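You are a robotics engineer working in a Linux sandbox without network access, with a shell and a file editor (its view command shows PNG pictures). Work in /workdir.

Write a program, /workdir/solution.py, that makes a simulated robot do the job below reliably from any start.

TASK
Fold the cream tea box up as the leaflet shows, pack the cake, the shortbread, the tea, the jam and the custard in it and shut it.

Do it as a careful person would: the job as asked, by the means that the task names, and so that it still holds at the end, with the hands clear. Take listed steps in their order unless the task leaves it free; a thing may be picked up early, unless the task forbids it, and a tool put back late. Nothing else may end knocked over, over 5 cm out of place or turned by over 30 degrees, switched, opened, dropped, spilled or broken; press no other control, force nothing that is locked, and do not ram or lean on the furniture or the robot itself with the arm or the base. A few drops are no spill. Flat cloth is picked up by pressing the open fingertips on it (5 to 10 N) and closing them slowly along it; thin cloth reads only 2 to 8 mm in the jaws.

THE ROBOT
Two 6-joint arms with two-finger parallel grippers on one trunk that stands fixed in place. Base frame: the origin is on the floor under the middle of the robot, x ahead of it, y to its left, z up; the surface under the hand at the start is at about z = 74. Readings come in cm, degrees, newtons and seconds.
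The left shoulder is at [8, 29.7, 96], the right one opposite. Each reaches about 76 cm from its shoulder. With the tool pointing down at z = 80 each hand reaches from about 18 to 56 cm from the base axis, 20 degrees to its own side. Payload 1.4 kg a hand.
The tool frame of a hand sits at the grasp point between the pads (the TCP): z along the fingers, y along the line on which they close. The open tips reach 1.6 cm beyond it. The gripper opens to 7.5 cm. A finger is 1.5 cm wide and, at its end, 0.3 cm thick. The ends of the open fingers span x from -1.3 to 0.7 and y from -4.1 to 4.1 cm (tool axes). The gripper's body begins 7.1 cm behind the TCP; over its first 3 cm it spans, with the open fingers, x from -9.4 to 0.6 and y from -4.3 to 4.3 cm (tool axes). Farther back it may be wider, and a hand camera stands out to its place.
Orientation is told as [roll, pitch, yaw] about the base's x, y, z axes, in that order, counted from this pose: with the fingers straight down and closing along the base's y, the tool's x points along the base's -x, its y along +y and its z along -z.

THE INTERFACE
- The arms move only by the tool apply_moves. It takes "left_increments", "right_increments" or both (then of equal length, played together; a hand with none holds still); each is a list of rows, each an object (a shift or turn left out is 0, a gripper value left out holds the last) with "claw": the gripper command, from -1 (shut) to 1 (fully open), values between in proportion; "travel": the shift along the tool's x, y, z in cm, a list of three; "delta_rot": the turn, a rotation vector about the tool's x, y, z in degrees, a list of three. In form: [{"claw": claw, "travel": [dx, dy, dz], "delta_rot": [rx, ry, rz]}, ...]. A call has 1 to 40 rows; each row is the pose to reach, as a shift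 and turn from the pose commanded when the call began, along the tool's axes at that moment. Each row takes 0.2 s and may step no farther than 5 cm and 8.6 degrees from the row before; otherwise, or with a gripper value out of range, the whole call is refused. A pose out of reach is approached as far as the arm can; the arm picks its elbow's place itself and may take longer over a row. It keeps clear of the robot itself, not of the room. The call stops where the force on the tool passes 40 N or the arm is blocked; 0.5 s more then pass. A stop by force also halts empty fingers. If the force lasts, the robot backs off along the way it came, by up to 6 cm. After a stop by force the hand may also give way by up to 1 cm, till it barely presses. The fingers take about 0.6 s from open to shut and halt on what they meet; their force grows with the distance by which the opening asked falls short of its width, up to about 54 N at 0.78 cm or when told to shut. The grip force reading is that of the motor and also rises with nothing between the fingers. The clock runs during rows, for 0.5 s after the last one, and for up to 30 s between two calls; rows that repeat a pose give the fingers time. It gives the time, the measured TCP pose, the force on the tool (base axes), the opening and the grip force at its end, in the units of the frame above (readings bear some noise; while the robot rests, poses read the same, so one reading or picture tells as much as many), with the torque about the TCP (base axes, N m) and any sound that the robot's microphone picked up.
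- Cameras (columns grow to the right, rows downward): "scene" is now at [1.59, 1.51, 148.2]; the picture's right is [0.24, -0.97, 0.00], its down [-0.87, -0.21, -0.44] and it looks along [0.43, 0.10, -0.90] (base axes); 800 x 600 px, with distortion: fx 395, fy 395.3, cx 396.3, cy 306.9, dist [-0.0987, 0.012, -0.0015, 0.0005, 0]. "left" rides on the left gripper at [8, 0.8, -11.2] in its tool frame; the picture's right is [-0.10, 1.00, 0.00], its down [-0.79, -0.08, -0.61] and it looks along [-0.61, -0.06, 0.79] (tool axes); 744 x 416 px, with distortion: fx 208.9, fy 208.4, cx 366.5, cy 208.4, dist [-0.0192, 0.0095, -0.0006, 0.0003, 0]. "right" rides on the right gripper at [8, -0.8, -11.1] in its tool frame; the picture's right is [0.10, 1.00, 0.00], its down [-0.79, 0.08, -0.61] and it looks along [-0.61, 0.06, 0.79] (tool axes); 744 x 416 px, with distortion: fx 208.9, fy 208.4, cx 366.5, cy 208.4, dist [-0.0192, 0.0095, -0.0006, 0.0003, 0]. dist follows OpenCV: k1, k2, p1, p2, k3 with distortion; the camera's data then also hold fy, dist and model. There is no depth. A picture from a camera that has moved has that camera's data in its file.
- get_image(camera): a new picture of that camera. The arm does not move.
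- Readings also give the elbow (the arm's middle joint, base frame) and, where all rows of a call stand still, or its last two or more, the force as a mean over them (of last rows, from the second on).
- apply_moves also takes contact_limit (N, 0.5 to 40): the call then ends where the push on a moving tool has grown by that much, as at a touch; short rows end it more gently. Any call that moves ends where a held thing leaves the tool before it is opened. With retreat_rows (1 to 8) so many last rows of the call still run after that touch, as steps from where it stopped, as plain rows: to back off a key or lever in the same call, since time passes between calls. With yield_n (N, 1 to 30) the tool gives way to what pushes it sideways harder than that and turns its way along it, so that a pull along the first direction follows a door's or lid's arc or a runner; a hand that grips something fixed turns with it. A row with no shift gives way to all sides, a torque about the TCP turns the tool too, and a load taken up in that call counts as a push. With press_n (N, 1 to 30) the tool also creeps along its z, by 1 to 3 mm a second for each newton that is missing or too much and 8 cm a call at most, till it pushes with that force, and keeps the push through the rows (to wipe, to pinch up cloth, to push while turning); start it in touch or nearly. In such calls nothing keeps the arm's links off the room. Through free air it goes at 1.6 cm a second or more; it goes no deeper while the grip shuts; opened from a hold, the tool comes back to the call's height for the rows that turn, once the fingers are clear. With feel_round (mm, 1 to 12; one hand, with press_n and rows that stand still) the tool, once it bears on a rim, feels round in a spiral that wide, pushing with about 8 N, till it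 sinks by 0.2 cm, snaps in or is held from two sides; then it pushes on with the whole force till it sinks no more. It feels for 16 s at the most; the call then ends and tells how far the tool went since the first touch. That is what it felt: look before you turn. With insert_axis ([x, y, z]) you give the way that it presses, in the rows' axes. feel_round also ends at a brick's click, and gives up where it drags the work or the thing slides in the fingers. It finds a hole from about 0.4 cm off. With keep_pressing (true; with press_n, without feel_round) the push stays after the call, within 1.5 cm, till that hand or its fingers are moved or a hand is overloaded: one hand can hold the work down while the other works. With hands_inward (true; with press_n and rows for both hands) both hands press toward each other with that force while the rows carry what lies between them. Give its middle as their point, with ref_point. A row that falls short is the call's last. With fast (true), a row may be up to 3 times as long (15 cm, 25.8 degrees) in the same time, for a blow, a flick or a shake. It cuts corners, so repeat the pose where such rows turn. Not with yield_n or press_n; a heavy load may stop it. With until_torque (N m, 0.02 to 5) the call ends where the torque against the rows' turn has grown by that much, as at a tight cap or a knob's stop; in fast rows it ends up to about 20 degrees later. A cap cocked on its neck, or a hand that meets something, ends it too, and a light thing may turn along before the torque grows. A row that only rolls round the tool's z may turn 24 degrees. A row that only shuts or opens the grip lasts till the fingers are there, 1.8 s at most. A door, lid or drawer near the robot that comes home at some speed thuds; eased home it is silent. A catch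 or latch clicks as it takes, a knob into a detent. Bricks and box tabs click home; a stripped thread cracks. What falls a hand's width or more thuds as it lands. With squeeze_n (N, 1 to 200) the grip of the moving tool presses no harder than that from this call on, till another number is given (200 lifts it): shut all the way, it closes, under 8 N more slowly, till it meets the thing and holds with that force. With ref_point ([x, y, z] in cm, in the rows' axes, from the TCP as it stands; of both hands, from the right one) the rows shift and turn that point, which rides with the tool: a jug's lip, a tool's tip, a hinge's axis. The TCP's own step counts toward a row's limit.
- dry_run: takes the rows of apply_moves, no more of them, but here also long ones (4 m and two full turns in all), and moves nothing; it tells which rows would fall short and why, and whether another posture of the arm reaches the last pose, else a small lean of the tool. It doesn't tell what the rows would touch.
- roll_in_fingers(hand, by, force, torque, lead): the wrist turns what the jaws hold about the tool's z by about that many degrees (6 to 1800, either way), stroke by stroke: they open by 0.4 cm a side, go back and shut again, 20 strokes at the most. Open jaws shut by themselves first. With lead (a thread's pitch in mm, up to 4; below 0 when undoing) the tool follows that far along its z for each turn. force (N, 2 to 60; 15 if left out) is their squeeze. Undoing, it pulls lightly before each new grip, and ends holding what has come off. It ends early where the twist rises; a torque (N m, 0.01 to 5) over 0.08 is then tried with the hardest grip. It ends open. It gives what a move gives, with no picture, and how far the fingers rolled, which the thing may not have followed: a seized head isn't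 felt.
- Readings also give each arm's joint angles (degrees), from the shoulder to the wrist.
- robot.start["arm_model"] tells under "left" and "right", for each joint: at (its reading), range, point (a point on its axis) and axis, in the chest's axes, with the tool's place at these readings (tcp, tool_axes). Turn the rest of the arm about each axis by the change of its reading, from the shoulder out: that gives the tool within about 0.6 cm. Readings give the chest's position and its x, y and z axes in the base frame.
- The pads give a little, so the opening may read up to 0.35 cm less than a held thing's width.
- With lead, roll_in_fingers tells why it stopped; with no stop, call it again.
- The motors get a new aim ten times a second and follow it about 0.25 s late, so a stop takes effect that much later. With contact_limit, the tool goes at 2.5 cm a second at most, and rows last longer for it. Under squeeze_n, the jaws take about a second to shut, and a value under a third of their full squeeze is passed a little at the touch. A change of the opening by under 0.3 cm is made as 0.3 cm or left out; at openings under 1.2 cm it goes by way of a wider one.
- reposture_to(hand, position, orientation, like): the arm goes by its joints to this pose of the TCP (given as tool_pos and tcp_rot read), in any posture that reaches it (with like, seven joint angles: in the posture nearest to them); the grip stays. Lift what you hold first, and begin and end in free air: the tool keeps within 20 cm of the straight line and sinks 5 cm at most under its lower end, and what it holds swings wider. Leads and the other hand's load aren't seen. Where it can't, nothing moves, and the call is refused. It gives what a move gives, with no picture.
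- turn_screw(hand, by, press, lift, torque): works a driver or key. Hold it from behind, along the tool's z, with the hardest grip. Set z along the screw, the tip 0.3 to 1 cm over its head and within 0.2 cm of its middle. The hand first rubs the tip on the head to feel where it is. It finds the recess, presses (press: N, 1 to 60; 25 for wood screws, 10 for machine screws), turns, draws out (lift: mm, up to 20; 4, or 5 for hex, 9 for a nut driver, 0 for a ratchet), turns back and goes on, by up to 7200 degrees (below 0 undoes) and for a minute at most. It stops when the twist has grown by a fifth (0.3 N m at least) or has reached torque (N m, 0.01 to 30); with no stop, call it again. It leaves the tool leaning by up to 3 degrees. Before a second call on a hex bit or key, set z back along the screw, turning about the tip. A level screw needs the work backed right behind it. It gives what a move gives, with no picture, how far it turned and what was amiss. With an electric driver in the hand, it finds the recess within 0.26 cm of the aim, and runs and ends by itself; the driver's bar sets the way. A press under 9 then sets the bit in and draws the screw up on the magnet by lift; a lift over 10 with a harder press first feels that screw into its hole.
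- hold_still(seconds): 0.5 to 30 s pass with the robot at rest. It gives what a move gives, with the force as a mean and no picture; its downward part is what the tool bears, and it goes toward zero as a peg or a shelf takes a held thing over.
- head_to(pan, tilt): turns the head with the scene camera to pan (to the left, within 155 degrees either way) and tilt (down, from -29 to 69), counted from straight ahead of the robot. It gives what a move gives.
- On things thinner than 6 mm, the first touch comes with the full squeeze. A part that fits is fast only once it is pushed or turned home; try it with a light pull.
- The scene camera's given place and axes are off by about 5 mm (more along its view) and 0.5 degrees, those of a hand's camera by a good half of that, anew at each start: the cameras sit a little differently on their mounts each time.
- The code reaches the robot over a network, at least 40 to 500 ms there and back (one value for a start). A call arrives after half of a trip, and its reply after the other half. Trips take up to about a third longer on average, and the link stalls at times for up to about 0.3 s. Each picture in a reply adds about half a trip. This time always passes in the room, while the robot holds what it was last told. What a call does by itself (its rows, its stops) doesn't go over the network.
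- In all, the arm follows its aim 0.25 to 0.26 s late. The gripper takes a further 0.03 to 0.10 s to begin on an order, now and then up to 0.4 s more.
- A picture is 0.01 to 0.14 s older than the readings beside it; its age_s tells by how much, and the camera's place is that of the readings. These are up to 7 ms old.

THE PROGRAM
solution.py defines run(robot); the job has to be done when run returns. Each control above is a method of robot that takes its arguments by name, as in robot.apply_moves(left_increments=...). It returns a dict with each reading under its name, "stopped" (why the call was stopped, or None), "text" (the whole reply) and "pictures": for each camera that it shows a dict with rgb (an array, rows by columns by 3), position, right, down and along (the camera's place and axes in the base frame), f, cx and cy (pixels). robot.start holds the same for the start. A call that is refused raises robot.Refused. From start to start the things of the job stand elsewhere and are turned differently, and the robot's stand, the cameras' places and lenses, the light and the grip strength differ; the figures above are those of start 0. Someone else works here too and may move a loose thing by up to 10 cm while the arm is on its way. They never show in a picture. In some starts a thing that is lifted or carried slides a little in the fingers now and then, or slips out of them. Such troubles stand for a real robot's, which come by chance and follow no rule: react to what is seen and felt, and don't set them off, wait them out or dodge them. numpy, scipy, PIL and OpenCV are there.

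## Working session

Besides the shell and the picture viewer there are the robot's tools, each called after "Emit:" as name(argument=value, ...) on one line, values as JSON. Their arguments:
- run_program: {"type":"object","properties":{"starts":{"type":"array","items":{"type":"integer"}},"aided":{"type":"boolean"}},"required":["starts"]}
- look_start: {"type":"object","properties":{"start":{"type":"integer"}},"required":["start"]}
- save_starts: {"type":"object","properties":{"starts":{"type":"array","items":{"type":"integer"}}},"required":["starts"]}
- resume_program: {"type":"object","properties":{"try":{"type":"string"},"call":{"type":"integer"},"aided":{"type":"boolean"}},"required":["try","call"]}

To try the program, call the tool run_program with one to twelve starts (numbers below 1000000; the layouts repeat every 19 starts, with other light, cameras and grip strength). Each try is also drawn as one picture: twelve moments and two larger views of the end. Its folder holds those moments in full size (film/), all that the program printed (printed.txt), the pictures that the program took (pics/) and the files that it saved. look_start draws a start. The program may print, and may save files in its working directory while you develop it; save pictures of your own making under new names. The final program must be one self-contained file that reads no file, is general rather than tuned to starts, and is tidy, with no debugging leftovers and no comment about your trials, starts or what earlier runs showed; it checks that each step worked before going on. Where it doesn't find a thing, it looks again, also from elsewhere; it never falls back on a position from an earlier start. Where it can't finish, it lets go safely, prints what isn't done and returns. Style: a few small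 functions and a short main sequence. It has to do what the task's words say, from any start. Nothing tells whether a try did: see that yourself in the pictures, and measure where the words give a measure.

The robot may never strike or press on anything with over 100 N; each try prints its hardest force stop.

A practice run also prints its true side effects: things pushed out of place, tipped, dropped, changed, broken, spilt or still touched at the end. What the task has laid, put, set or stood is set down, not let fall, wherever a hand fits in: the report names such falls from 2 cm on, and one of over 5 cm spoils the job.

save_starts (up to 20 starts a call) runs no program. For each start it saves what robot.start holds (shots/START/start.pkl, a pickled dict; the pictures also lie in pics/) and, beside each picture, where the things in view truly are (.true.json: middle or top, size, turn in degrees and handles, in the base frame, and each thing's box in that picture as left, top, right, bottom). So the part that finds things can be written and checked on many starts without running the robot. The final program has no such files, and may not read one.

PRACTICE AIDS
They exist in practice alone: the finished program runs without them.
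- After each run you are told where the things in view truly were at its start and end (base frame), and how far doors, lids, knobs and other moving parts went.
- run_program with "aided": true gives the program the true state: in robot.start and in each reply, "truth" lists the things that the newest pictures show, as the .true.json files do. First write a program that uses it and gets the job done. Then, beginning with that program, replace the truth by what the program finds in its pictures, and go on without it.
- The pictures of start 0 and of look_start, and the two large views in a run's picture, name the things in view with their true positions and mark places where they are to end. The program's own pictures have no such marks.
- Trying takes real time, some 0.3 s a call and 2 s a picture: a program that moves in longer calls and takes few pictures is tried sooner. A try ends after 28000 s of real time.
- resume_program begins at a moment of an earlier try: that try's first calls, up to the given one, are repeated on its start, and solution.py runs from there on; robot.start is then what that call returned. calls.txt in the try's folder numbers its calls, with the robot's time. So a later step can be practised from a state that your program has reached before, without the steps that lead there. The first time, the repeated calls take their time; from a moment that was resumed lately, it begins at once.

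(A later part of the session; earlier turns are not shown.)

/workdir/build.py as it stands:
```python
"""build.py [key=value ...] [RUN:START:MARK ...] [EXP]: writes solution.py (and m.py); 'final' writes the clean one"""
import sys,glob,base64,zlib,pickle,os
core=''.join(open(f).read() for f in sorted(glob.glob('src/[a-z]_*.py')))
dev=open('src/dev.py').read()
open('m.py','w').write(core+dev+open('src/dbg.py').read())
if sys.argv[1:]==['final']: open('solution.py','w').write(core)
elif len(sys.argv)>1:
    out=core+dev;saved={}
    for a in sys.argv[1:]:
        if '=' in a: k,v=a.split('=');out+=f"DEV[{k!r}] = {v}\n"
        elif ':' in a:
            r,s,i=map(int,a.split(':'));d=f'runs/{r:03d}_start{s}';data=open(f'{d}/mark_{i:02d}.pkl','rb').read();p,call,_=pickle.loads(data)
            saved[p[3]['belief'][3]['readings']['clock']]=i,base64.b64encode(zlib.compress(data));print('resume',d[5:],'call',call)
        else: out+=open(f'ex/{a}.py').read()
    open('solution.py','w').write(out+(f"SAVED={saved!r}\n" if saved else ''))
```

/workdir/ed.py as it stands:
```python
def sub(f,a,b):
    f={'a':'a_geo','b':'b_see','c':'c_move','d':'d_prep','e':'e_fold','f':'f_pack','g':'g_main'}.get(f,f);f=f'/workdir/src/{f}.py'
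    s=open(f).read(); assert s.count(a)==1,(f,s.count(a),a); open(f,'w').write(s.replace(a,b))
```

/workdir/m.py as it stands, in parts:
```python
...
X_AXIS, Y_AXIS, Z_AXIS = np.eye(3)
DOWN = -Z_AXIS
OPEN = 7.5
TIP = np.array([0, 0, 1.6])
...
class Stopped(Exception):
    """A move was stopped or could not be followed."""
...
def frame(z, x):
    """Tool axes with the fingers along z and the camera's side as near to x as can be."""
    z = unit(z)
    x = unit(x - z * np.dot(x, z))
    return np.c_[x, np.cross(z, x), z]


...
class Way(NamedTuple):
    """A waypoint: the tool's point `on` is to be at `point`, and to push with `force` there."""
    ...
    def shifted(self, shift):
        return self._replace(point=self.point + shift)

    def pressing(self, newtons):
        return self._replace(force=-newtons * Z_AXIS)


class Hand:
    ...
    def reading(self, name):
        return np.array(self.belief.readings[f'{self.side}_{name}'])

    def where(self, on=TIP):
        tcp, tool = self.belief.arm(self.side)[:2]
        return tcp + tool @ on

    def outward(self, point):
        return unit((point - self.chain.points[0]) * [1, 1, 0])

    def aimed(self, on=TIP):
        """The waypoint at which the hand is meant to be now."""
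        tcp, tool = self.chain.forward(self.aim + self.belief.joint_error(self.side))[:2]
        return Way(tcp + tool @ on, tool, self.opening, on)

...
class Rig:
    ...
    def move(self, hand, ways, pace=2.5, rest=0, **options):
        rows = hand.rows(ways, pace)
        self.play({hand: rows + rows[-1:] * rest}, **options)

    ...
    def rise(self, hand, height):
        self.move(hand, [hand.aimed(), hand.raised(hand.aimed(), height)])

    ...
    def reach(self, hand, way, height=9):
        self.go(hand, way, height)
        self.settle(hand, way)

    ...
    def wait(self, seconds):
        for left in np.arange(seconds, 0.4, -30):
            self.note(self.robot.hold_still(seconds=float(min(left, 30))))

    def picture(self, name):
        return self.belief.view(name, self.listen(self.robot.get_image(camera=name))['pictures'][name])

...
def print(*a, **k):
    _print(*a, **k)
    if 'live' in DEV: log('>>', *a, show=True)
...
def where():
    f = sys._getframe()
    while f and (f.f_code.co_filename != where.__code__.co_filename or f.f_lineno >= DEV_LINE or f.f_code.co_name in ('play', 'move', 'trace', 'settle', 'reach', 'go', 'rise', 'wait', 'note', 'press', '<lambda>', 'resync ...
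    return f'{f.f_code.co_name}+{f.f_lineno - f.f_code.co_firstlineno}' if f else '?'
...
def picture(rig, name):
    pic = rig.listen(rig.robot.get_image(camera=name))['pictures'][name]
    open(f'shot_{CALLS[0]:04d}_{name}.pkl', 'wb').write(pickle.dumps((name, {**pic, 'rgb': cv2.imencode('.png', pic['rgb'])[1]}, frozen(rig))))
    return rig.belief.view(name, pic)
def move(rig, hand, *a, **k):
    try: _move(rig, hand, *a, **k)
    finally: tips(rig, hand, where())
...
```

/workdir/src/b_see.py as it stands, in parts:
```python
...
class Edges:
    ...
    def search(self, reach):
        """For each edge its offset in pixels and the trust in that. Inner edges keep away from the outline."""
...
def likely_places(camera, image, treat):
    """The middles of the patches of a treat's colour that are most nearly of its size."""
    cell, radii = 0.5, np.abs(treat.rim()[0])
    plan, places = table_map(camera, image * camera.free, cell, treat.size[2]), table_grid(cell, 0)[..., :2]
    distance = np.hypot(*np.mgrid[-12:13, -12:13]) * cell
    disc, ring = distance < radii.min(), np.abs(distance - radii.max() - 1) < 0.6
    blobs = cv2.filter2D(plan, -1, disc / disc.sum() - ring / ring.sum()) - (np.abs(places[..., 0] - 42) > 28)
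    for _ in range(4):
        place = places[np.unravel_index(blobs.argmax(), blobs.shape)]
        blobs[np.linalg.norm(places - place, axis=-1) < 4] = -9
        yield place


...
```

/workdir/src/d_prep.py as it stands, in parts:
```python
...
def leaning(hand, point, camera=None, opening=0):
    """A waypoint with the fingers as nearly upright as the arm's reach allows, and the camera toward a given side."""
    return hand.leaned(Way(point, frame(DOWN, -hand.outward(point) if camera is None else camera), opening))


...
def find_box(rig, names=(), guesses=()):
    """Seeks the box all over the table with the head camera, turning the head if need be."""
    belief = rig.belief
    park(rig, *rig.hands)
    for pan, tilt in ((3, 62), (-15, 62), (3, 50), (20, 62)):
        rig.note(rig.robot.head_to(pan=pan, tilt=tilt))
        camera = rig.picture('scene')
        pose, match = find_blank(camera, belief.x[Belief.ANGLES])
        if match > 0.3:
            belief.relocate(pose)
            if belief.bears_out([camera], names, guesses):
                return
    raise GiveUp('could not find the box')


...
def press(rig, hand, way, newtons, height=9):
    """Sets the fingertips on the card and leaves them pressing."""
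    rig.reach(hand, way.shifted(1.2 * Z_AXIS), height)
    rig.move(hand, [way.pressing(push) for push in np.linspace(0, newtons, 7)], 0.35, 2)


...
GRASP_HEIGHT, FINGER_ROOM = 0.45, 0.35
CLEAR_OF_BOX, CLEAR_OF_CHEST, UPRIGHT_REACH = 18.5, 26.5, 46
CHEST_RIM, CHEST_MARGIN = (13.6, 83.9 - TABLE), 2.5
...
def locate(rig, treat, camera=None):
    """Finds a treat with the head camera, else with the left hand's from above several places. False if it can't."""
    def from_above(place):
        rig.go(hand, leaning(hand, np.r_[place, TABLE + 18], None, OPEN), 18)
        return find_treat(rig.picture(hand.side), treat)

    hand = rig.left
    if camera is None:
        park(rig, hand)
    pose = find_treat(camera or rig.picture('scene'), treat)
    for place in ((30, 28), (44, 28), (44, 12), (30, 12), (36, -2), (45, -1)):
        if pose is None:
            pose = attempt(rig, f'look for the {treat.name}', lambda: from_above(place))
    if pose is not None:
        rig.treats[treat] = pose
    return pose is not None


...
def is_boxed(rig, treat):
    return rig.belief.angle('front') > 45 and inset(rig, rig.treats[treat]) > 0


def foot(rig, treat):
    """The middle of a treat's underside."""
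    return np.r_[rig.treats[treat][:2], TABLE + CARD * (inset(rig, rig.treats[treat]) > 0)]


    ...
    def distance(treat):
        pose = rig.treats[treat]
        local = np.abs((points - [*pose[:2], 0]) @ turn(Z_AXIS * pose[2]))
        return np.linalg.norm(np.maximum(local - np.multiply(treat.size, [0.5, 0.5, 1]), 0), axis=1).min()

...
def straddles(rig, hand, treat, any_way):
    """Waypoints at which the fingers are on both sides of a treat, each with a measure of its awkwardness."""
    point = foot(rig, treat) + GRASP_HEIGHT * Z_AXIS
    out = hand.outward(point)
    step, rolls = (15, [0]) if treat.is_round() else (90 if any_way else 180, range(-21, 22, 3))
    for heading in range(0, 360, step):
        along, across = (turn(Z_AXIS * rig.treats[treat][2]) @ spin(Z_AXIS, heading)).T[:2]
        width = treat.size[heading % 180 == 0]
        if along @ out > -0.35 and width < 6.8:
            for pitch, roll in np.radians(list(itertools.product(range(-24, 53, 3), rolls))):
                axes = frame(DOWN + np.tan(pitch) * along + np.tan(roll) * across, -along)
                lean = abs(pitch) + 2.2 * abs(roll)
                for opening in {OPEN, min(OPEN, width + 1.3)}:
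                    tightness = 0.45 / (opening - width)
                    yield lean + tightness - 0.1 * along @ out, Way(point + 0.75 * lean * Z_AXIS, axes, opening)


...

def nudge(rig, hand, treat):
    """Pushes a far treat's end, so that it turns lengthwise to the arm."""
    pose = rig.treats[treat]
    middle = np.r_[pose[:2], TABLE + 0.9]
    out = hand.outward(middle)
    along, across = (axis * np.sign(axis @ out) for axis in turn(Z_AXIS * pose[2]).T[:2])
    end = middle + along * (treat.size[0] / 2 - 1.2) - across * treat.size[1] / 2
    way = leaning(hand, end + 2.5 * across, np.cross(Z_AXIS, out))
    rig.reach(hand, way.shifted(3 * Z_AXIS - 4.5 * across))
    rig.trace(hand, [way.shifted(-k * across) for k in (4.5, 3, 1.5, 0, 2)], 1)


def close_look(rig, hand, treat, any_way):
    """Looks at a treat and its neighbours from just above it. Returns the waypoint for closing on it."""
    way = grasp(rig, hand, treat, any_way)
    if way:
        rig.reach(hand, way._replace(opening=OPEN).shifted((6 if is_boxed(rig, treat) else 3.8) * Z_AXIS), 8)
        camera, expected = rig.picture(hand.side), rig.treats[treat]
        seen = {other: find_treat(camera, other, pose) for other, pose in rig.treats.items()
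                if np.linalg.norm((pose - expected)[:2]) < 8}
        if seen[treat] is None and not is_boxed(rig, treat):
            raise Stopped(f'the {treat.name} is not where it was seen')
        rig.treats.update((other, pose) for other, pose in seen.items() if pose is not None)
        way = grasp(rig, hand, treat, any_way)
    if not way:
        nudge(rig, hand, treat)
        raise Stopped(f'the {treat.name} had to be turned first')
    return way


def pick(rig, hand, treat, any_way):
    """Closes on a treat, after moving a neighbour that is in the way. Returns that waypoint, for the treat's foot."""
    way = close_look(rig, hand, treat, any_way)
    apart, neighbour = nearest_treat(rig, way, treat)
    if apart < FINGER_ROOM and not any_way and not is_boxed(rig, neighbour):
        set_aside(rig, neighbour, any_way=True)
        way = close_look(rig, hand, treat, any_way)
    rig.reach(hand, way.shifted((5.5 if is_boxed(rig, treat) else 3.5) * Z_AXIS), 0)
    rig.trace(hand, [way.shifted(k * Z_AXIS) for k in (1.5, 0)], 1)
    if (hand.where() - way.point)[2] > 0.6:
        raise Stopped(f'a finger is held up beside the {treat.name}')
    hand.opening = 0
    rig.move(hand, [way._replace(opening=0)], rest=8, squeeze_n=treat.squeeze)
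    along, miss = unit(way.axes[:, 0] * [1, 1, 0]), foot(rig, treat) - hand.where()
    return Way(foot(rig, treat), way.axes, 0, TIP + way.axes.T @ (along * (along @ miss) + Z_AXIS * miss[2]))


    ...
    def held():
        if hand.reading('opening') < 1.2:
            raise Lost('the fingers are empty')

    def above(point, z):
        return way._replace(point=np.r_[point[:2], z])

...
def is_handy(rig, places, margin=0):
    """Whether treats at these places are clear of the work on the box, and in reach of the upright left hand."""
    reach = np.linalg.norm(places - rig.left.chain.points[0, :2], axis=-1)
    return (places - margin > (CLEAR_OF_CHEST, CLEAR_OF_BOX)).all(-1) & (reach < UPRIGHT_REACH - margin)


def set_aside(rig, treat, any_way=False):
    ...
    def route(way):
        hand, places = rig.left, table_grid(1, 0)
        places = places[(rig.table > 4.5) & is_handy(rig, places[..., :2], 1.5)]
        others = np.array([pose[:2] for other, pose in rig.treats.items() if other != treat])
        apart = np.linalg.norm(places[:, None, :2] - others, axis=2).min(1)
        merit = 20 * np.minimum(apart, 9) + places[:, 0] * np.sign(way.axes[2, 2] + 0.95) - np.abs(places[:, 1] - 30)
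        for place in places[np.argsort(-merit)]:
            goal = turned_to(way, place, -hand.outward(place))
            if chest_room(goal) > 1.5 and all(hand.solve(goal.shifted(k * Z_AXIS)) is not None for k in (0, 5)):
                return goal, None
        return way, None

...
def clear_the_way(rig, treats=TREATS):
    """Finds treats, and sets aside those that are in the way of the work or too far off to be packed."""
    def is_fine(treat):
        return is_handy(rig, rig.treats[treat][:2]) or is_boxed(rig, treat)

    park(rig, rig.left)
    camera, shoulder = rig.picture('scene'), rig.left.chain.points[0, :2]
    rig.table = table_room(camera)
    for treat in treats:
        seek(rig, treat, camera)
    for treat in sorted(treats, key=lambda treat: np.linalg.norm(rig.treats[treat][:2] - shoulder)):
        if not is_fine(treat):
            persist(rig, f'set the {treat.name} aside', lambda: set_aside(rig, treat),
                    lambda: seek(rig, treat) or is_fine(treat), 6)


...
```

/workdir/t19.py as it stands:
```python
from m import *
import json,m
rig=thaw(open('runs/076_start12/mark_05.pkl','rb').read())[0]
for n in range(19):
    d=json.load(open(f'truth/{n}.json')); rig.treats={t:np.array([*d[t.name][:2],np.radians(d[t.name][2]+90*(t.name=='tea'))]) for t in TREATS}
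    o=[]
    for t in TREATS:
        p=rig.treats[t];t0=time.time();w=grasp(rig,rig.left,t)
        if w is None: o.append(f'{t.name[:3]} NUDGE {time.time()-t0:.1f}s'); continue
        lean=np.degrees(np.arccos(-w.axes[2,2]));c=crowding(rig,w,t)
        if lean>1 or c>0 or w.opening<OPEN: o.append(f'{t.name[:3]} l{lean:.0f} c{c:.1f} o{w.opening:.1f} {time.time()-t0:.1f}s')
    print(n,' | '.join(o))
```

```bash
cd /workdir && cp -r src src_old79 && cat > e1.py <<'E'
from ed import sub
sub('b', "(np.abs(places[..., 0] - 42) > 28)", "(np.abs(places[..., 0] - 47) > 33)")
sub('d', "CLEAR_OF_BOX, CLEAR_OF_CHEST, UPRIGHT_REACH = 18.5, 26.5, 46", "CLEAR_OF_BOX, CLEAR_OF_CHEST, UPRIGHT_REACH, LEANING_REACH = 18.5, 26.5, 46, 63")
sub('d', """range(-24, 53, 3), rolls))):
                axes = frame(DOWN + np.tan(pitch) * along + np.tan(roll) * across, -along)
                lean = abs(pitch) + 2.2 * abs(roll)
                for opening in {OPEN, min(OPEN, width + 1.3)}:
                    tightness = 0.45 / (opening - width)
                    yield lean + tightness - 0.1 * along @ out, Way(point + 0.75 * lean * Z_AXIS, axes, opening)
""", """range(-24, 46, 3), rolls))):
                axes = frame(DOWN + np.tan(pitch) * along + np.tan(roll) * across, -along)
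                lean = abs(pitch) + 2.2 * abs(roll)
                tips = point + 0.75 * (lean * Z_AXIS + pitch * along)
                for opening in {OPEN, min(OPEN, width + 1.3)}:
                    yield lean + 0.45 / (opening - width) - 0.1 * along @ out, Way(tips, axes, opening)
""")
sub('d', """def close_look(rig, hand, treat, any_way):""", '''def draw_in(rig, hand, treat):
    """Draws a treat that is too far off to be grasped toward the arm, with a light press on its top."""
    top = foot(rig, treat) + (treat.size[2] + 0.4) * Z_AXIS
    way = leaning(hand, top)
    press(rig, hand, way, 3, 8)
    rig.move(hand, [way.shifted(-8 * hand.outward(top)).pressing(3)], 0.7)
    rig.rise(hand, 8)


def close_look(rig, hand, treat, any_way):''')
sub('d', """        rig.reach(hand, way._replace(opening=OPEN).shifted((6 if is_boxed(rig, treat) else 3.8) * Z_AXIS), 8)
""", """        height = 6 if is_boxed(rig, treat) else 3.8 + 12 * (1 + way.axes[2, 2])
        rig.reach(hand, way._replace(opening=OPEN).shifted(height * Z_AXIS), 8)
""")
sub('d', """        nudge(rig, hand, treat)
        raise Stopped(f'the {treat.name} had to be turned first')
""", """        (draw_in if hand.distance(rig.treats[treat]) > LEANING_REACH else nudge)(rig, hand, treat)
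        raise Stopped(f'the {treat.name} had to be shifted first')
""")
sub('d', """    reach = np.linalg.norm(places - rig.left.chain.points[0, :2], axis=-1)
    return (places - margin > (CLEAR_OF_CHEST, CLEAR_OF_BOX)).all(-1) & (reach < UPRIGHT_REACH - margin)
""", """    clear = (places[..., :2] - margin > (CLEAR_OF_CHEST, CLEAR_OF_BOX)).all(-1)
    return clear & (rig.left.distance(places) < UPRIGHT_REACH - margin)
""")
sub('d', "is_handy(rig, places[..., :2], 1.5)", "is_handy(rig, places, 1.5)")
sub('d', "is_handy(rig, rig.treats[treat][:2]) or", "is_handy(rig, rig.treats[treat]) or")
sub('d', """    camera, shoulder = rig.picture('scene'), rig.left.chain.points[0, :2]
""", """    camera = rig.picture('scene')
""")
sub('d', "key=lambda treat: np.linalg.norm(rig.treats[treat][:2] - shoulder)):", "key=lambda treat: rig.left.distance(rig.treats[treat])):")
sub('c', """    def aimed(self, on=TIP):""", '''    def distance(self, places):
        """How far places are from the shoulder, seen from above."""
        return np.linalg.norm(places[..., :2] - self.chain.points[0, :2], axis=-1)

    def aimed(self, on=TIP):''')
sub('d', """    for place in ((30, 28), (44, 28), (44, 12), (30, 12), (36, -2), (45, -1)):""", """    places = [(30, 28), (44, 28), (44, 12), (30, 12), (36, -2), (45, -1), (56, 6), (57, 22)]
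    for place in places:""")
E
python3 e1.py && python3 build.py cheat=0 stop=6 && OMP_NUM_THREADS=1 python3 t19.py
```

```text
0 cus l9 c0.0 o7.5 0.0s
1 cak l21 c0.0 o7.5 0.4s | tea l18 c0.1 o6.3 0.1s
2 tea l7 c0.0 o7.5 0.4s
3 cus l45 c0.0 o7.5 4.4s
4 cak l6 c0.0 o7.5 0.0s | tea l3 c0.0 o7.5 0.0s
5 cak l15 c0.0 o7.5 0.2s | cus NUDGE 6.1s
6 cak l6 c0.0 o7.5 0.5s | sho l19 c0.7 o4.9 1.2s | cus l6 c0.0 o7.5 0.1s
7 sho l39 c0.0 o7.5 1.7s | tea l21 c0.1 o7.5 0.0s
8 cak l18 c0.0 o7.5 0.3s
9 cak l6 c0.0 o7.5 0.0s
10 sho l27 c0.0 o4.9 4.2s | tea l3 c0.0 o7.5 0.0s
11 sho l24 c0.4 o4.9 1.8s
12 cus l27 c0.0 o7.5 3.1s
13 cak l12 c0.0 o7.5 0.1s | sho l30 c0.0 o7.5 1.0s
14 tea l3 c0.0 o7.5 0.0s
15 sho l9 c0.0 o7.5 0.0s | jam l15 c0.0 o7.5 0.9s
16 tea l27 c0.2 o6.3 0.2s
17 cak l15 c0.0 o7.5 0.2s
18 cak l12 c0.0 o7.5 0.1s | tea l3 c0.0 o6.3 0.0s
```

Emit:
run_program(starts=[43,5,3,7], aided=true)

```text
start 43: the program ran to its end; ended at 210 s after 138 calls; force stops 0; side effects: none; picture: runs/080_start43/film.png
truly, at the start (base frame, cm): cream tea box middle [45.4, -21.0, 74.1], turned 132.0 degrees; cake middle [54.9, 7.4, 75.2], turned -48.0 degrees; cream tea box inside top [45.3, -21.1, 74.3], turned 132.0 degrees; shortbread middle [32.3, 4.3, 75.0], turned 96.0 degrees; tea middle [39.9, 19.5, 74.9], turned 128.0 degrees; jam middle [49.0, 19.8, 75.0], turned -77.0 degrees; custard middle [70.2, 7.3, 75.2], turned 175.0 degrees; cream tea box right side middle [37.2, -11.9, 74.1], turned to 0.0 degrees (shut 90.0, open 0.0); cream tea box right back ear middle [29.2, -19.1, 74.1], turned to 0.0 degrees (shut 90.0, open 0.0); cream tea box right front ear middle [45.1, -4.7, 74.1], turned to -0.0 degrees (shut 90.0, open 0.0); cream tea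 box back wall middle [37.4, -28.3, 74.1], turned to -0.0 degrees (shut 90.0, open 0.0); cream tea box right lid wing middle [21.9, -27.1, 74.1], turned to 0.0 degrees (shut 90.0, open 0.0); cream tea box front wall middle [53.4, -13.8, 74.1], turned to -0.0 degrees (shut 90.0, open 0.0); cream tea box wall top middle [55.7, -11.8, 74.1], turned to -0.0 degrees (shut 90.0, open 0.0); cream tea box inner wall middle [57.8, -9.8, 74.1], turned to -0.0 degrees (shut 90.0, open 0.0); cream tea box lid middle [29.7, -35.2, 74.1], turned to -0.0 degrees (shut 90.0, open 0.0)
truly, at the end (base frame, cm): cream tea box middle [45.4, -21.0, 74.1], turned 132.0 degrees; cake middle [37.9, 21.6, 75.2], turned -16.0 degrees; cream tea box inside top [45.3, -21.1, 74.3], turned 132.0 degrees; shortbread middle [31.2, 39.1, 75.0], turned -161.0 degrees; tea middle [30.6, 29.8, 74.9], turned 85.0 degrees; jam middle [40.1, 31.0, 75.0], turned -61.0 degrees; custard middle [67.9, 7.9, 76.2], turned -139.0 degrees; cream tea box lid flap middle [22.4, -41.8, 74.1], turned to -0.0 degrees (shut 90.0, open 0.0); cream tea box lid middle [29.7, -35.2, 74.1], turned to -0.0 degrees (shut 90.0, open 0.0); cream tea box left lid wing middle [37.0, -43.8, 74.1], turned to 0.0 degrees (shut 90.0, open 0.0); cream tea box right lid wing middle [21.9, -27.1, 74.1], turned to 0.0 degrees (shut 90.0, open 0.0); cream tea box back wall middle [37.4, -28.3, 74.1], turned to -0.0 degrees (shut 90.0, open 0.0); cream tea box left back ear middle [45.7, -37.4, 74.1], turned to 0.0 degrees (shut 90.0, open 0.0); cream tea box right front ear middle [45.1, -4.7, 74.1], turned to -0.0 degrees (shut 90.0, open 0.0); cream tea box right back ear middle [29.2, -19.1, 74.1], turned to 0.0 degrees (shut 90.0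, open 0.0); cream tea box inner wall middle [57.8, -9.8, 74.1], turned to -0.0 degrees (shut 90.0, open 0.0)
truly, parts that move: cream tea box right side turns from 90 (shut) to 0 (open) degrees: 0 at the start, 0 to 0 on the way, 0 at the end; cream tea box right back ear turns from 90 (shut) to 0 (open) degrees: 0 at the start, 0 to 0 on the way, 0 at the end; cream tea box right front ear turns from 90 (shut) to 0 (open) degrees: -0 at the start, -0 to -0 on the way, -0 at the end; cream tea box back wall turns from 90 (shut) to 0 (open) degrees: -0 at the start, -0 to -0 on the way, -0 at the end; cream tea box right lid wing turns from 90 (shut) to 0 (open) degrees: 0 at the start, 0 to 0 on the way, 0 at the end; cream tea box front wall turns from 90 (shut) to 0 (open) degrees: -0 at the start, -0 to -0 on the way, -0 at the end; cream tea box wall top turns from 90 (shut) to 0 (open) degrees: -0 at the start, -0 to -0 on the way, -0 at the end; cream tea box inner wall turns from 90 (shut) to 0 (open) degrees: -0 at the start, -0 to -0 on the way, -0 at the end
Stopped while trying to set the custard aside: the custard had to be shifted first
Gave up: could not find the custard. Not done: get ready, fold tray, crease lid, pack, shut

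start 5: the program ran to its end; ended at 215 s after 144 calls; force stops 0; side effects: none; picture: runs/080_start5/film.png
truly, at the start (base frame, cm): cream tea box middle [45.4, -21.0, 74.1], turned 132.0 degrees; cake middle [54.9, 7.4, 75.2], turned -48.0 degrees; cream tea box inside top [45.3, -21.1, 74.3], turned 132.0 degrees; shortbread middle [32.3, 4.3, 75.0], turned 96.0 degrees; tea middle [39.9, 19.5, 74.9], turned 128.0 degrees; jam middle [49.0, 19.8, 75.0], turned -77.0 degrees; custard middle [70.2, 7.3, 75.2], turned 175.0 degrees; cream tea box right side middle [37.2, -11.9, 74.1], turned to 0.0 degrees (shut 90.0, open 0.0); cream tea box right back ear middle [29.2, -19.1, 74.1], turned to 0.0 degrees (shut 90.0, open 0.0); cream tea box right front ear middle [45.1, -4.7, 74.1], turned to -0.0 degrees (shut 90.0, open 0.0); cream tea box back wall middle [37.4, -28.3, 74.1], turned to -0.0 degrees (shut 90.0, open 0.0); cream tea box right lid wing middle [21.9, -27.1, 74.1], turned to 0.0 degrees (shut 90.0, open 0.0); cream tea box front wall middle [53.4, -13.8, 74.1], turned to -0.0 degrees (shut 90.0, open 0.0); cream tea box lid middle [29.7, -35.2, 74.1], turned to -0.0 degrees (shut 90.0, open 0.0); cream tea box wall top middle [55.7, -11.8, 74.1], turned to -0.0 degrees (shut 90.0, open 0.0); cream tea box inner wall middle [57.8, -9.8, 74.1], turned to -0.0 degrees (shut 90.0, open 0.0)
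truly, at the end (base frame, cm): cream tea box middle [45.4, -21.0, 74.1], turned 132.0 degrees; cake middle [42.7, 31.1, 75.2], turned 2.0 degrees; cream tea box inside top [45.3, -21.1, 74.3], turned 132.0 degrees; shortbread middle [31.0, 40.0, 75.0], turned -159.0 degrees; tea middle [31.3, 30.9, 74.9], turned 88.0 degrees; jam middle [49.0, 19.8, 75.0], turned -77.0 degrees; custard middle [67.7, 8.1, 76.2], turned -134.0 degrees; cream tea box lid flap middle [22.4, -41.8, 74.1], turned to -0.0 degrees (shut 90.0, open 0.0); cream tea box lid middle [29.7, -35.2, 74.1], turned to -0.0 degrees (shut 90.0, open 0.0); cream tea box left lid wing middle [37.0, -43.8, 74.1], turned to 0.0 degrees (shut 90.0, open 0.0); cream tea box right lid wing middle [21.9, -27.1, 74.1], turned to 0.0 degrees (shut 90.0, open 0.0); cream tea box back wall middle [37.4, -28.3, 74.1], turned to -0.0 degrees (shut 90.0, open 0.0); cream tea box left back ear middle [45.7, -37.4, 74.1], turned to 0.0 degrees (shut 90.0, open 0.0); cream tea box right back ear middle [29.2, -19.1, 74.1], turned to 0.0 degrees (shut 90.0, open 0.0); cream tea box left side middle [53.7, -30.2, 74.1], turned to -0.0 degrees (shut 90.0, open 0.0)
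truly, parts that move: cream tea box right side turns from 90 (shut) to 0 (open) degrees: 0 at the start, 0 to 0 on the way, 0 at the end; cream tea box right back ear turns from 90 (shut) to 0 (open) degrees: 0 at the start, 0 to 0 on the way, 0 at the end; cream tea box right front ear turns from 90 (shut) to 0 (open) degrees: -0 at the start, -0 to -0 on the way, -0 at the end; cream tea box back wall turns from 90 (shut) to 0 (open) degrees: -0 at the start, -0 to -0 on the way, -0 at the end; cream tea box right lid wing turns from 90 (shut) to 0 (open) degrees: 0 at the start, 0 to 0 on the way, 0 at the end; cream tea box front wall turns from 90 (shut) to 0 (open) degrees: -0 at the start, -0 to -0 on the way, -0 at the end; cream tea box lid turns from 90 (shut) to 0 (open) degrees: -0 at the start, -0 to -0 on the way, -0 at the end; cream tea box wall top turns from 90 (shut) to 0 (open) degrees: -0 at the start, -0 to -0 on the way, -0 at the end
Stopped while trying to set the custard aside: the custard had to be shifted first
Stopped while trying to set the custard aside: the custard is not where it was seen
Stopped while trying to set the custard aside: the custard is not where it was seen
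Stopped while trying to set the custard aside: the custard is not where it was seen
Stopped while trying to set the custard aside: the custard is not where it was seen
Stopped while trying to set the custard aside: the custard is not where it was seen
Gave up: could not set the custard aside. Not done: get ready, fold tray, crease lid, pack, shut

start 3: the program ran to its end; ended at 183 s after 115 calls; force stops 0; side effects: none; picture: runs/080_start3/film.png
truly, at the start (base frame, cm): cream tea box middle [38.4, -22.6, 74.1], turned -161.0 degrees; cake middle [43.0, 5.7, 75.2], turned -70.0 degrees; cream tea box inside top [38.4, -22.8, 74.3], turned -161.0 degrees; shortbread middle [47.1, 22.6, 75.0], turned 122.0 degrees; tea middle [32.4, 3.3, 74.9], turned 110.0 degrees; jam middle [26.5, 11.3, 75.0], turned -34.0 degrees; custard middle [58.4, -11.4, 75.2], turned -180.0 degrees; cream tea box right side middle [26.8, -26.7, 74.1], turned to 0.0 degrees (shut 90.0, open 0.0); cream tea box front wall middle [34.8, -12.4, 74.1], turned to -0.0 degrees (shut 90.0, open 0.0); cream tea box right front ear middle [23.2, -16.6, 74.1], turned to -0.0 degrees (shut 90.0, open 0.0); cream tea box wall top middle [33.8, -9.6, 74.1], turned to -0.0 degrees (shut 90.0, open 0.0); cream tea box back wall middle [42.0, -32.8, 74.1], turned to -0.0 degrees (shut 90.0, open 0.0); cream tea box inner wall middle [32.8, -6.8, 74.1], turned to -0.0 degrees (shut 90.0, open 0.0); cream tea box right back ear middle [30.4, -36.9, 74.1], turned to 0.0 degrees (shut 90.0, open 0.0); cream tea box left side middle [50.0, -18.5, 74.1], turned to 0.0 degrees (shut 90.0, open 0.0); cream tea box left front ear middle [46.4, -8.4, 74.1], turned to -0.0 degrees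 (shut 90.0, open 0.0)
truly, at the end (base frame, cm): cream tea box middle [38.4, -22.6, 74.1], turned -161.0 degrees; cake middle [31.6, 20.6, 75.2], turned -20.0 degrees; cream tea box inside top [38.4, -22.8, 74.3], turned -161.0 degrees; shortbread middle [47.1, 22.6, 75.0], turned 122.0 degrees; tea middle [39.4, 29.2, 74.9], turned 90.0 degrees; jam middle [29.6, 29.4, 75.0], turned 10.0 degrees; custard middle [50.8, 30.4, 75.2], turned -134.0 degrees; cream tea box right lid wing middle [34.9, -46.6, 74.1], turned to 0.0 degrees (shut 90.0, open 0.0); cream tea box right back ear middle [30.4, -36.9, 74.1], turned to 0.0 degrees (shut 90.0, open 0.0); cream tea box right side middle [26.8, -26.7, 74.1], turned to 0.0 degrees (shut 90.0, open 0.0); cream tea box lid middle [45.4, -42.6, 74.1], turned to 0.0 degrees (shut 90.0, open 0.0); cream tea box back wall middle [42.0, -32.8, 74.1], turned to -0.0 degrees (shut 90.0, open 0.0); cream tea box lid flap middle [48.7, -51.8, 74.1], turned to 0.0 degrees (shut 90.0, open 0.0); cream tea box right front ear middle [23.2, -16.6, 74.1], turned to -0.0 degrees (shut 90.0, open 0.0); cream tea box left lid wing middle [56.1, -39.1, 74.1], turned to 0.0 degrees (shut 90.0, open 0.0); cream tea box left back ear middle [53.6, -28.7, 74.1], turned to 0.0 degrees (shut 90.0, open 0.0)
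truly, parts that move: cream tea box right side turns from 90 (shut) to 0 (open) degrees: 0 at the start, 0 to 0 on the way, 0 at the end; cream tea box front wall turns from 90 (shut) to 0 (open) degrees: -0 at the start, -0 to -0 on the way, -0 at the end; cream tea box right front ear turns from 90 (shut) to 0 (open) degrees: -0 at the start, -0 to -0 on the way, -0 at the end; cream tea box wall top turns from 90 (shut) to 0 (open) degrees: -0 at the start, -0 to -0 on the way, -0 at the end; cream tea box back wall turns from 90 (shut) to 0 (open) degrees: -0 at the start, -0 to -0 on the way, -0 at the end; cream tea box inner wall turns from 90 (shut) to 0 (open) degrees: -0 at the start, -0 to -0 on the way, -0 at the end; cream tea box right back ear turns from 90 (shut) to 0 (open) degrees: 0 at the start, 0 to 0 on the way, 0 at the end; cream tea box left side turns from 90 (shut) to 0 (open) degrees: 0 at the start, 0 to 0 on the way, 0 at the end
Stopped while trying to set the tea aside: the fingers are empty

start 7: the program ran to its end; ended at 190 s after 106 calls; force stops 0; side effects: none; picture: runs/080_start7/film.png
truly, at the start (base frame, cm): cream tea box middle [48.2, -12.0, 74.1], turned 176.0 degrees; cake middle [52.2, 27.4, 75.2], turned 39.0 degrees; cream tea box inside top [48.2, -12.2, 74.3], turned 176.0 degrees; shortbread middle [61.7, 10.5, 75.0], turned 109.0 degrees; tea middle [34.5, 14.9, 74.9], turned 125.0 degrees; jam middle [43.3, 13.2, 75.0], turned 170.0 degrees; custard middle [32.3, 23.3, 75.2], turned 76.0 degrees; cream tea box right side middle [35.9, -11.1, 74.1], turned to 0.0 degrees (shut 90.0, open 0.0); cream tea box right back ear middle [35.1, -21.8, 74.1], turned to 0.0 degrees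 (shut 90.0, open 0.0); cream tea box right front ear middle [36.7, -0.4, 74.1], turned to -0.0 degrees (shut 90.0, open 0.0); cream tea box back wall middle [47.4, -22.8, 74.1], turned to -0.0 degrees (shut 90.0, open 0.0); cream tea box front wall middle [49.0, -1.2, 74.1], turned to -0.0 degrees (shut 90.0, open 0.0); cream tea box wall top middle [49.2, 1.8, 74.1], turned to -0.0 degrees (shut 90.0, open 0.0); cream tea box right lid wing middle [35.4, -32.6, 74.1], turned to 0.0 degrees (shut 90.0, open 0.0); cream tea box inner wall middle [49.4, 4.7, 74.1], turned to -0.0 degrees (shut 90.0, open 0.0); cream tea box lid middle [46.6, -33.1, 74.1], turned to 0.0 degrees (shut 90.0, open 0.0)
truly, at the end (base frame, cm): cream tea box middle [48.2, -12.0, 74.1], turned 176.0 degrees; cake middle [52.2, 27.4, 75.2], turned 39.0 degrees; cream tea box inside top [48.2, -12.2, 74.3], turned 176.0 degrees; shortbread middle [50.3, 36.7, 75.0], turned -171.0 degrees; tea middle [30.8, 32.5, 74.9], turned 94.0 degrees; jam middle [40.3, 30.7, 75.0], turned -160.0 degrees; custard middle [32.3, 23.3, 75.2], turned 76.0 degrees; cream tea box right lid wing middle [35.4, -32.6, 74.1], turned to 0.0 degrees (shut 90.0, open 0.0); cream tea box lid flap middle [45.9, -42.9, 74.1], turned to 0.0 degrees (shut 90.0, open 0.0); cream tea box lid middle [46.6, -33.1, 74.1], turned to 0.0 degrees (shut 90.0, open 0.0); cream tea box right back ear middle [35.1, -21.8, 74.1], turned to 0.0 degrees (shut 90.0, open 0.0); cream tea box back wall middle [47.4, -22.8, 74.1], turned to -0.0 degrees (shut 90.0, open 0.0); cream tea box left lid wing middle [57.8, -34.2, 74.1], turned to 0.0 degrees (shut 90.0, open 0.0)
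truly, parts that move: cream tea box right side turns from 90 (shut) to 0 (open) degrees: 0 at the start, 0 to 0 on the way, 0 at the end; cream tea box right back ear turns from 90 (shut) to 0 (open) degrees: 0 at the start, 0 to 0 on the way, 0 at the end; cream tea box right front ear turns from 90 (shut) to 0 (open) degrees: -0 at the start, -0 to -0 on the way, -0 at the end; cream tea box back wall turns from 90 (shut) to 0 (open) degrees: -0 at the start, -0 to -0 on the way, -0 at the end; cream tea box front wall turns from 90 (shut) to 0 (open) degrees: -0 at the start, -0 to -0 on the way, -0 at the end; cream tea box wall top turns from 90 (shut) to 0 (open) degrees: -0 at the start, -0 to -0 on the way, -0 at the end; cream tea box right lid wing turns from 90 (shut) to 0 (open) degrees: 0 at the start, 0 to 0 on the way, 0 at the end; cream tea box inner wall turns from 90 (shut) to 0 (open) degrees: -0 at the start, -0 to -0 on the way, -0 at the end
Stopped while trying to set the shortbread aside: a finger is held up beside the shortbread
```

```bash
cd /workdir && grep -n -E "press\+|draw_in|nudge" runs/080_start43/moves.log | tail -5 | cut -c1-220;  grep -n -E "press\+|draw_in|nudge" runs/080_start5/moves.log | tail -4 | cut -c1-220; echo; cat runs/080_start3/steps.log | cut -c1-200; grep -B12 -A3 "fingers are empty" runs/080_start3/moves.log | cut -c1-220; echo;  grep -B8 -A16 "held up" runs/080_start7/moves.log | cut -c1-220
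```

```text
71:112 draw_in+4 l aim [-4.5 37. 4.] tips [-4.8 36.9 3.5] F [1. 1. 1.] w 0.0 39.8 |
72:113 draw_in+4 l aim [-4.5 37. 4.] tips [-4.6 37.1 3.9] F [-11. -6. 1.] w 0.0 39.8 |
73:114 draw_in+4 l aim [-4.5 37. 2.8] tips [-4.5 37. 2.5] F [0. 1. 4.] w 0.0 40.0 |
74:115 draw_in+5 l aim [-11.6 33.3 2.8] tips [-12.8 32.7 0.2] F [7. 4. -2.] w 0.0 40.2 | cus [67.9 7.9 76.2] tilt85
75:116 draw_in+6 l aim [-11.6 33.3 8.] tips [-11.7 33.3 7.5] F [-1. -0. -3.] w 0.0 39.2 |
57:93 draw_in+4 l aim [-4.6 37.1 4.] tips [-4.7 37. 3.8] F [-2. -1. 2.] w 0.0 43.4 |
58:94 draw_in+4 l aim [-4.6 37.1 2.8] tips [-4.7 37.1 2.3] F [1. 0. 5.] w 0.0 42.5 |
59:95 draw_in+5 l aim [-11.6 33.3 2.8] tips [-12.7 32.7 0.1] F [7. 3. -2.] w 0.0 42.8 | cus [67.7 8.1 76.2] tilt85
60:96 draw_in+6 l aim [-11.6 33.3 8.] tips [-11.5 33.5 7.3] F [-0. -0. -2.] w 0.0 42.9 |

#1 find_box c0 t0
#5 clear_the_way c23 t41
#5 set the jam aside c25 t46
#5 set the tea aside c45 t75
 !! 62 put+18 stopped in row 1 (left hand): the held thing left the tool
>> Stopped while trying to set the tea aside: the fingers are empty
#5 set the cake aside c71 t108
#5 set the custard aside c90 t136
end 115 t183 real 194 cpu 18 [38.4 -22.6 19.] err [-0.6 0.2 0.6]
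53 pick+8 l aim [3.1 26.2 1.9] tips [2.8 30.2 1.9] [3. 22.7 1.8] F [0. -0. 2.] w 7.49 0.1 |
54 pick+8 l aim [3.1 26.2 0.4] tips [2.9 29.9 0.4] [3.2 22.4 0.4] F [-1. 0. 2.] w 7.49 0.0 |
55 pick+12 l aim [3.1 26.2 0.4] tips [3.1 28.5 0.2] [3.2 23.6 0.3] F [-0. 1. 4.] w 4.92 6.7 | tea [32.6 2.8 74.9] 
56 put+10 l aim [3.1 26.2 4.] tips [3.5 27.9 4.2] [3.6 23. 4.3] F [-1. -1. -2.] w 4.92 6.4 | tea [33. 2.5 78.8] tilt1
58 put+12 l aim [18.8 49. 4.] tips [19.4 51.2 4.] [17.7 46.6 4.1] F [3. -1. -1.] w 4.92 6.6 | tea [39.4 29.4 78.7] 
59 put+12 l aim [18.8 49. 4.] tips [19.7 51.2 4.] [18. 46.6 4.1] F [4. -2. -1.] w 4.92 6.0 |
60 put+18 l aim [18.8 49. 3.4] tips [19.9 51.2 3.7] [18.2 46.5 3.7] F [0. 0. 2.] w 4.92 7.2 | tea [39.8 29.4 78.4] tilt1
61 put+18 l aim [18.8 49. 2.] tips [19.4 51.4 2.] [17.8 46.7 2.] F [-0. 0. 2.] w 4.94 0.1 | tea [39.4 29.4 74.9] 
 !! 62 put+18 stopped in row 1 (left hand): the held thing left the tool
63 put+18 l aim [18.8 49. 0.9] tips [19.1 50.2 1.5] [18.3 48.1 1.4] F [-1. 0. 3.] w 2.3 0.0 |
64 put+18 l aim [18.8 49. 0.1] tips [19.1 49.7 1.4] [18.7 48.5 1.3] F [-2. 0. 12.] w 1.2 2.9 |
65 put+10 l aim [18.8 49. 5.] tips [19.3 48.8 4.6] F [-1. 0. -1.] w 0.0 39.0 |
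>> Stopped while trying to set the tea aside: the fingers are empty
66 let_go+7 l aim [18.8 49. 12.] tips [19.4 49.4 11.4] [18.9 48. 11.4] F [-1. 1. -2.] w 1.49 0.0 |
67 let_go+7 r aim [-23.1 -18.4 24.] tips [-22.1 -14.6 24.2] [-24.5 -21.6 24.1] F [1. -4. 2.] w 7.49 0.1 |
68 park+2 l aim [18.8 49. 18.] tips [19.6 49.4 17.7] [19.1 48. 17.7] F [0. 1. -2.] w 1.49 0.1 |

66 close_look+5 l aim [11.8 22.9 7.] tips [15.4 24.7 7.2] [8.6 21.6 6.9] F [8. -0. -1.] w 7.48 0.0 |
67 close_look+5 l aim [11.8 22.9 7.] tips [15. 24.4 6.7] [8.2 21.3 6.6] F [9. -1. -0.] w 7.48 0.2 |
68 close_look+5 l aim [11.8 22.9 7.] tips [15.3 24.5 7.2] [8.5 21.4 7.] F [-2. 1. -2.] w 7.48 0.1 |
71 pick+7 l aim [12.1 22.5 4.5] tips [15.9 23.8 5.1] [9. 20.9 5.1] F [-11. 0. 2.] w 7.48 0.1 |
72 pick+7 l aim [12.1 22.5 4.5] tips [14.9 23.9 3.8] [8. 21. 3.9] F [0. -0. 1.] w 7.48 0.1 |
73 pick+7 l aim [12.1 22.5 4.5] tips [15.7 23.9 4.6] [8.8 21.1 4.6] F [-7. 0. -1.] w 7.48 0.1 |
74 pick+8 l aim [12.1 22.5 2.5] tips [15.4 23.9 2.4] [8.4 21. 2.4] F [-7. 1. 2.] w 7.48 0.0 |
75 pick+8 l aim [12.1 22.5 1.] tips [15.9 23.9 1.7] [9. 21. 1.6] F [0. -0. 2.] w 7.48 0.2 |
>> Stopped while trying to set the shortbread aside: a finger is held up beside the shortbread
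76 let_go+7 l aim [10.1 23. 12.] tips [14. 24.5 11.3] [7.1 21.6 11.3] F [0. -0. -2.] w 7.48 0.0 |
77 let_go+7 r aim [-22.2 -37.6 24.] tips [-22.7 -33.9 24.2] [-22.1 -41.4 24.2] F [1. 0. 1.] w 7.5 0.1 |
81 close_look+5 l aim [11.7 22.9 7.] tips [15.1 24.9 6.9] [8.4 21.6 6.9] F [-11. 1. 1.] w 7.48 0.1 |
82 close_look+5 l aim [11.7 22.9 7.] tips [14.9 24.7 6.7] [8.2 21.3 6.8] F [-12. 1. -0.] w 7.48 0.1 |
83 close_look+5 l aim [11.7 22.9 7.] tips [15. 24.7 6.6] [8.3 21.3 6.7] F [4. -1. 1.] w 7.48 0.1 |
84 close_look+5 l aim [11.7 22.9 7.] tips [15.1 24.6 6.6] [8.4 21.2 6.7] F [8. -1. 0.] w 7.48 0.1 |
87 pick+7 l aim [12. 22.6 4.5] tips [15.7 23.9 4.7] [8.7 21.2 4.7] F [-10. -0. 1.] w 7.48 0.1 |
88 pick+7 l aim [12. 22.6 4.5] tips [15.3 23.9 4.1] [8.4 21.1 4.1] F [4. 0. 1.] w 7.48 0.1 |
89 pick+7 l aim [12. 22.6 4.5] tips [15.3 24. 4.1] [8.4 21.2 4.1] F [2. 0. -1.] w 7.48 0.0 |
90 pick+7 l aim [12. 22.6 4.5] tips [15.8 23.9 4.7] [8.8 21.1 4.7] F [-4. 1. -1.] w 7.48 0.0 |
91 pick+8 l aim [12. 22.6 2.5] tips [15.5 24. 3.] [8.6 21.2 3.] F [-0. -0. 3.] w 7.48 0.1 |
92 pick+8 l aim [12. 22.6 1.] tips [15.5 24.1 0.8] [8.5 21.2 0.8] F [-2. 0. 1.] w 7.48 0.1 |
93 pick+12 l aim [12. 22.6 1.] tips [13.8 23.3 0.3] [10.6 21.9 0.3] F [5. -1. 2.] w 3.53 8.0 |
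94 put+10 l aim [12. 22.6 4.1] tips [13.4 23.3 2.5] [10.1 22. 2.6] F [0. -0. -2.] w 3.53 7.6 | sho [61.4 10.6 77.2] tilt1
96 put+12 l aim [-1.2 48.8 4.1] tips [-1.5 50.6 4.3] [-0.7 47.2 4.3] F [4. 1. -3.] w 3.53 7.3 | sho [50.2 36.8 79.] tilt1
97 put+12 l aim [-1.2 48.8 4.1] tips [-1.4 50.4 4.3] [-0.6 47. 4.3] F [-1. 1. 1.] w 3.53 7.7 |
```

```bash
cd /workdir && cat > e1.py <<'E'
from ed import sub
sub('d', "UPRIGHT_REACH, LEANING_REACH = 18.5, 26.5, 46, 63", "UPRIGHT_REACH = 18.5, 26.5, 46")
sub('d', "range(-24, 46, 3)", "range(-24, 55, 3)")
sub('d', '''def draw_in(rig, hand, treat):
    """Draws a treat that is too far off to be grasped toward the arm, with a light press on its top."""
    top = foot(rig, treat) + (treat.size[2] + 0.4) * Z_AXIS
    way = leaning(hand, top)
    press(rig, hand, way, 3, 8)
    rig.move(hand, [way.shifted(-8 * hand.outward(top)).pressing(3)], 0.7)
    rig.rise(hand, 8)


''', '')
sub('d', """        (draw_in if hand.distance(rig.treats[treat]) > LEANING_REACH else nudge)(rig, hand, treat)
        raise Stopped(f'the {treat.name} had to be shifted first')
""", """        nudge(rig, hand, treat)
        raise Stopped(f'the {treat.name} had to be turned first')
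""")
sub('d', "(hand.where() - way.point)[2] > 0.6:", "(hand.where() - way.point)[2] > 0.9:")
E
python3 e1.py; cat t30.py; OMP_NUM_THREADS=1 python3 - <<'E'
import re,glob,numpy as np
rows=[]
for f in glob.glob('/workdir/runs/07[5-9]_*/moves.log'):
    for l in open(f):
        m=re.search(r' (put\+1\d|pick\+12) l .* w ([\d.]+) ([\d.]+) \|',l)
        if m and float(m[2])>1.2: rows.append((float(m[2]),float(m[3]),f[14:26],l.split()[0],m[1]))
a=np.array([r[:2] for r in rows]); print(len(a)); print(sorted(rows,key=lambda r:r[1])[:25]); print(sorted(rows)[:12])
E
```

```text
"""grip readings while carrying"""
import sys,glob,re
for d in sorted(sum([glob.glob(f'runs/{int(r):03d}_start*') for r in sys.argv[1:]],[])):
    L=open(d+'/moves.log').read().split('\n'); out=[]
    for i,l in enumerate(L):
        if re.match(r'\d+ pick\+12',l):
            seq=[l]+[m for m in L[i+1:i+9] if ' put+1' in m]
            g=[re.search(r' w (\S+) (\S+)',m) for m in seq if not m.startswith(' !!')]
            name=re.search(r'\| .*?(cak|sho|tea|jam|cus)',' '.join(seq[1:2]))
            out.append(f"{name[1] if name else '?'}{float(g[0][2]):.0f}>{min(float(x[2]) for x in g):.0f}"+('!' if any('left the tool' in m for m in seq) else ''))
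    print(d[5:],*out)
1306
[(4.46, 0.0, '076_start13/', '69', 'put+10'), (4.46, 0.0, '076_start13/', '70', 'put+11'), (4.46, 0.0, '076_start13/', '637', 'put+10'), (5.83, 0.0, '076_start13/', '658', 'put+11'), (4.59, 0.0, '076_start13/', '680', 'put+11'), (5.3, 0.0, '075_start8/m', '43', 'put+10'), (7.3, 0.0, '075_start8/m', '52', 'pick+12'), (5.83, 0.0, '075_start8/m', '62', 'put+10'), (7.33, 0.0, '075_start8/m', '72', 'pick+12'), (7.33, 0.0, '075_start8/m', '73', 'pick+12'), (7.25, 0.0, '075_start8/m', '593', 'pick+12'), (4.45, 0.0, '075_start8/m', '605', 'put+10'), (5.83, 0.0, '075_start8/m', '621', 'put+10'), (7.5, 0.0, '075_start8/m', '627', 'pick+12'), (5.28, 0.0, '075_start8/m', '658', 'put+10'), (5.86, 0.0, '076_start14/', '40', 'put+10'), (4.61, 0.0, '076_start14/', '62', 'put+10'), (4.86, 0.0, '076_start14/', '84', 'put+10'), (4.86, 0.0, '076_start14/', '85', 'put+11'), (4.86, 0.0, '076_start14/', '664', 'put+11'), (5.82, 0.0, '076_start14/', '705', 'put+10'), (5.82, 0.0, '076_start14/', '706', 'put+11'), (5.28, 0.0, '076_start14/', '748', 'put+11'), (7.52, 0.0, '075_start6/m', '31', 'pick+12'), (7.52, 0.0, '075_start6/m', '33', 'pick+12')]
[(1.63, 0.1, '077_start19/', '662', 'put+10'), (3.19, 0.2, '077_start19/', '54', 'put+10'), (3.42, 0.0, '077_start19/', '72', 'put+10'), (3.53, 6.0, '077_start19/', '728', 'put+12'), (3.53, 6.2, '077_start19/', '732', 'put+18'), (3.53, 6.3, '077_start19/', '729', 'put+15'), (3.53, 6.3, '077_start19/', '730', 'put+18'), (3.53, 6.4, '077_start19/', '731', 'put+18'), (3.53, 6.4, '079_start19/', '613', 'pick+12'), (3.53, 6.5, '079_start19/', '614', 'put+10'), (3.53, 6.7, '079_start19/', '616', 'put+15'), (3.53, 6.7, '079_start19/', '618', 'put+18')]
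```

```bash
cd /workdir && OMP_NUM_THREADS=1 python3 - <<'E'
import re,glob,numpy as np,collections
rows=[]
for f in glob.glob('/workdir/runs/079_*/moves.log'):
    for l in open(f):
        m=re.search(r' (put\+1[0258]|pick\+12) l .* w ([\d.]+) ([\d.]+) \|',l)
        if m and float(m[2])>1.2: rows.append((float(m[3]),float(m[2]),f[14:25],l.split()[0],m[1]))
print(len(rows)); print(sorted(rows)[:14])
E
```

```text
615
[(2.1, 3.96, '079_start46', '85', 'put+12'), (2.4, 3.94, '079_start40', '735', 'put+10'), (2.4, 3.96, '079_start46', '82', 'pick+12'), (2.5, 3.94, '079_start40', '737', 'put+12'), (2.5, 3.96, '079_start18', '775', 'pick+12'), (2.5, 3.96, '079_start18', '79', 'put+18'), (2.6, 3.95, '079_start11', '708', 'put+12'), (2.6, 3.96, '079_start18', '76', 'put+12'), (2.6, 3.96, '079_start18', '77', 'put+18'), (2.6, 3.96, '079_start18', '780', 'put+18'), (2.6, 3.96, '079_start46', '87', 'put+18'), (2.7, 3.95, '079_start41', '601', 'put+12'), (2.7, 3.96, '079_start40', '742', 'put+18'), (2.7, 3.96, '079_start46', '83', 'put+10')]
```

```bash
cd /workdir && cat > e1.py <<'E'
from ed import sub
sub('d', """    def held():
        if hand.reading('opening') < 1.2:
""", """    def held():
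        if hand.reading('gripper_force') < 1:
            rig.wait(3)
        if hand.reading('opening') < 1.2:
""")
E
python3 e1.py; python3 build.py cheat=0 stop=6
```

```text
(no output)
```

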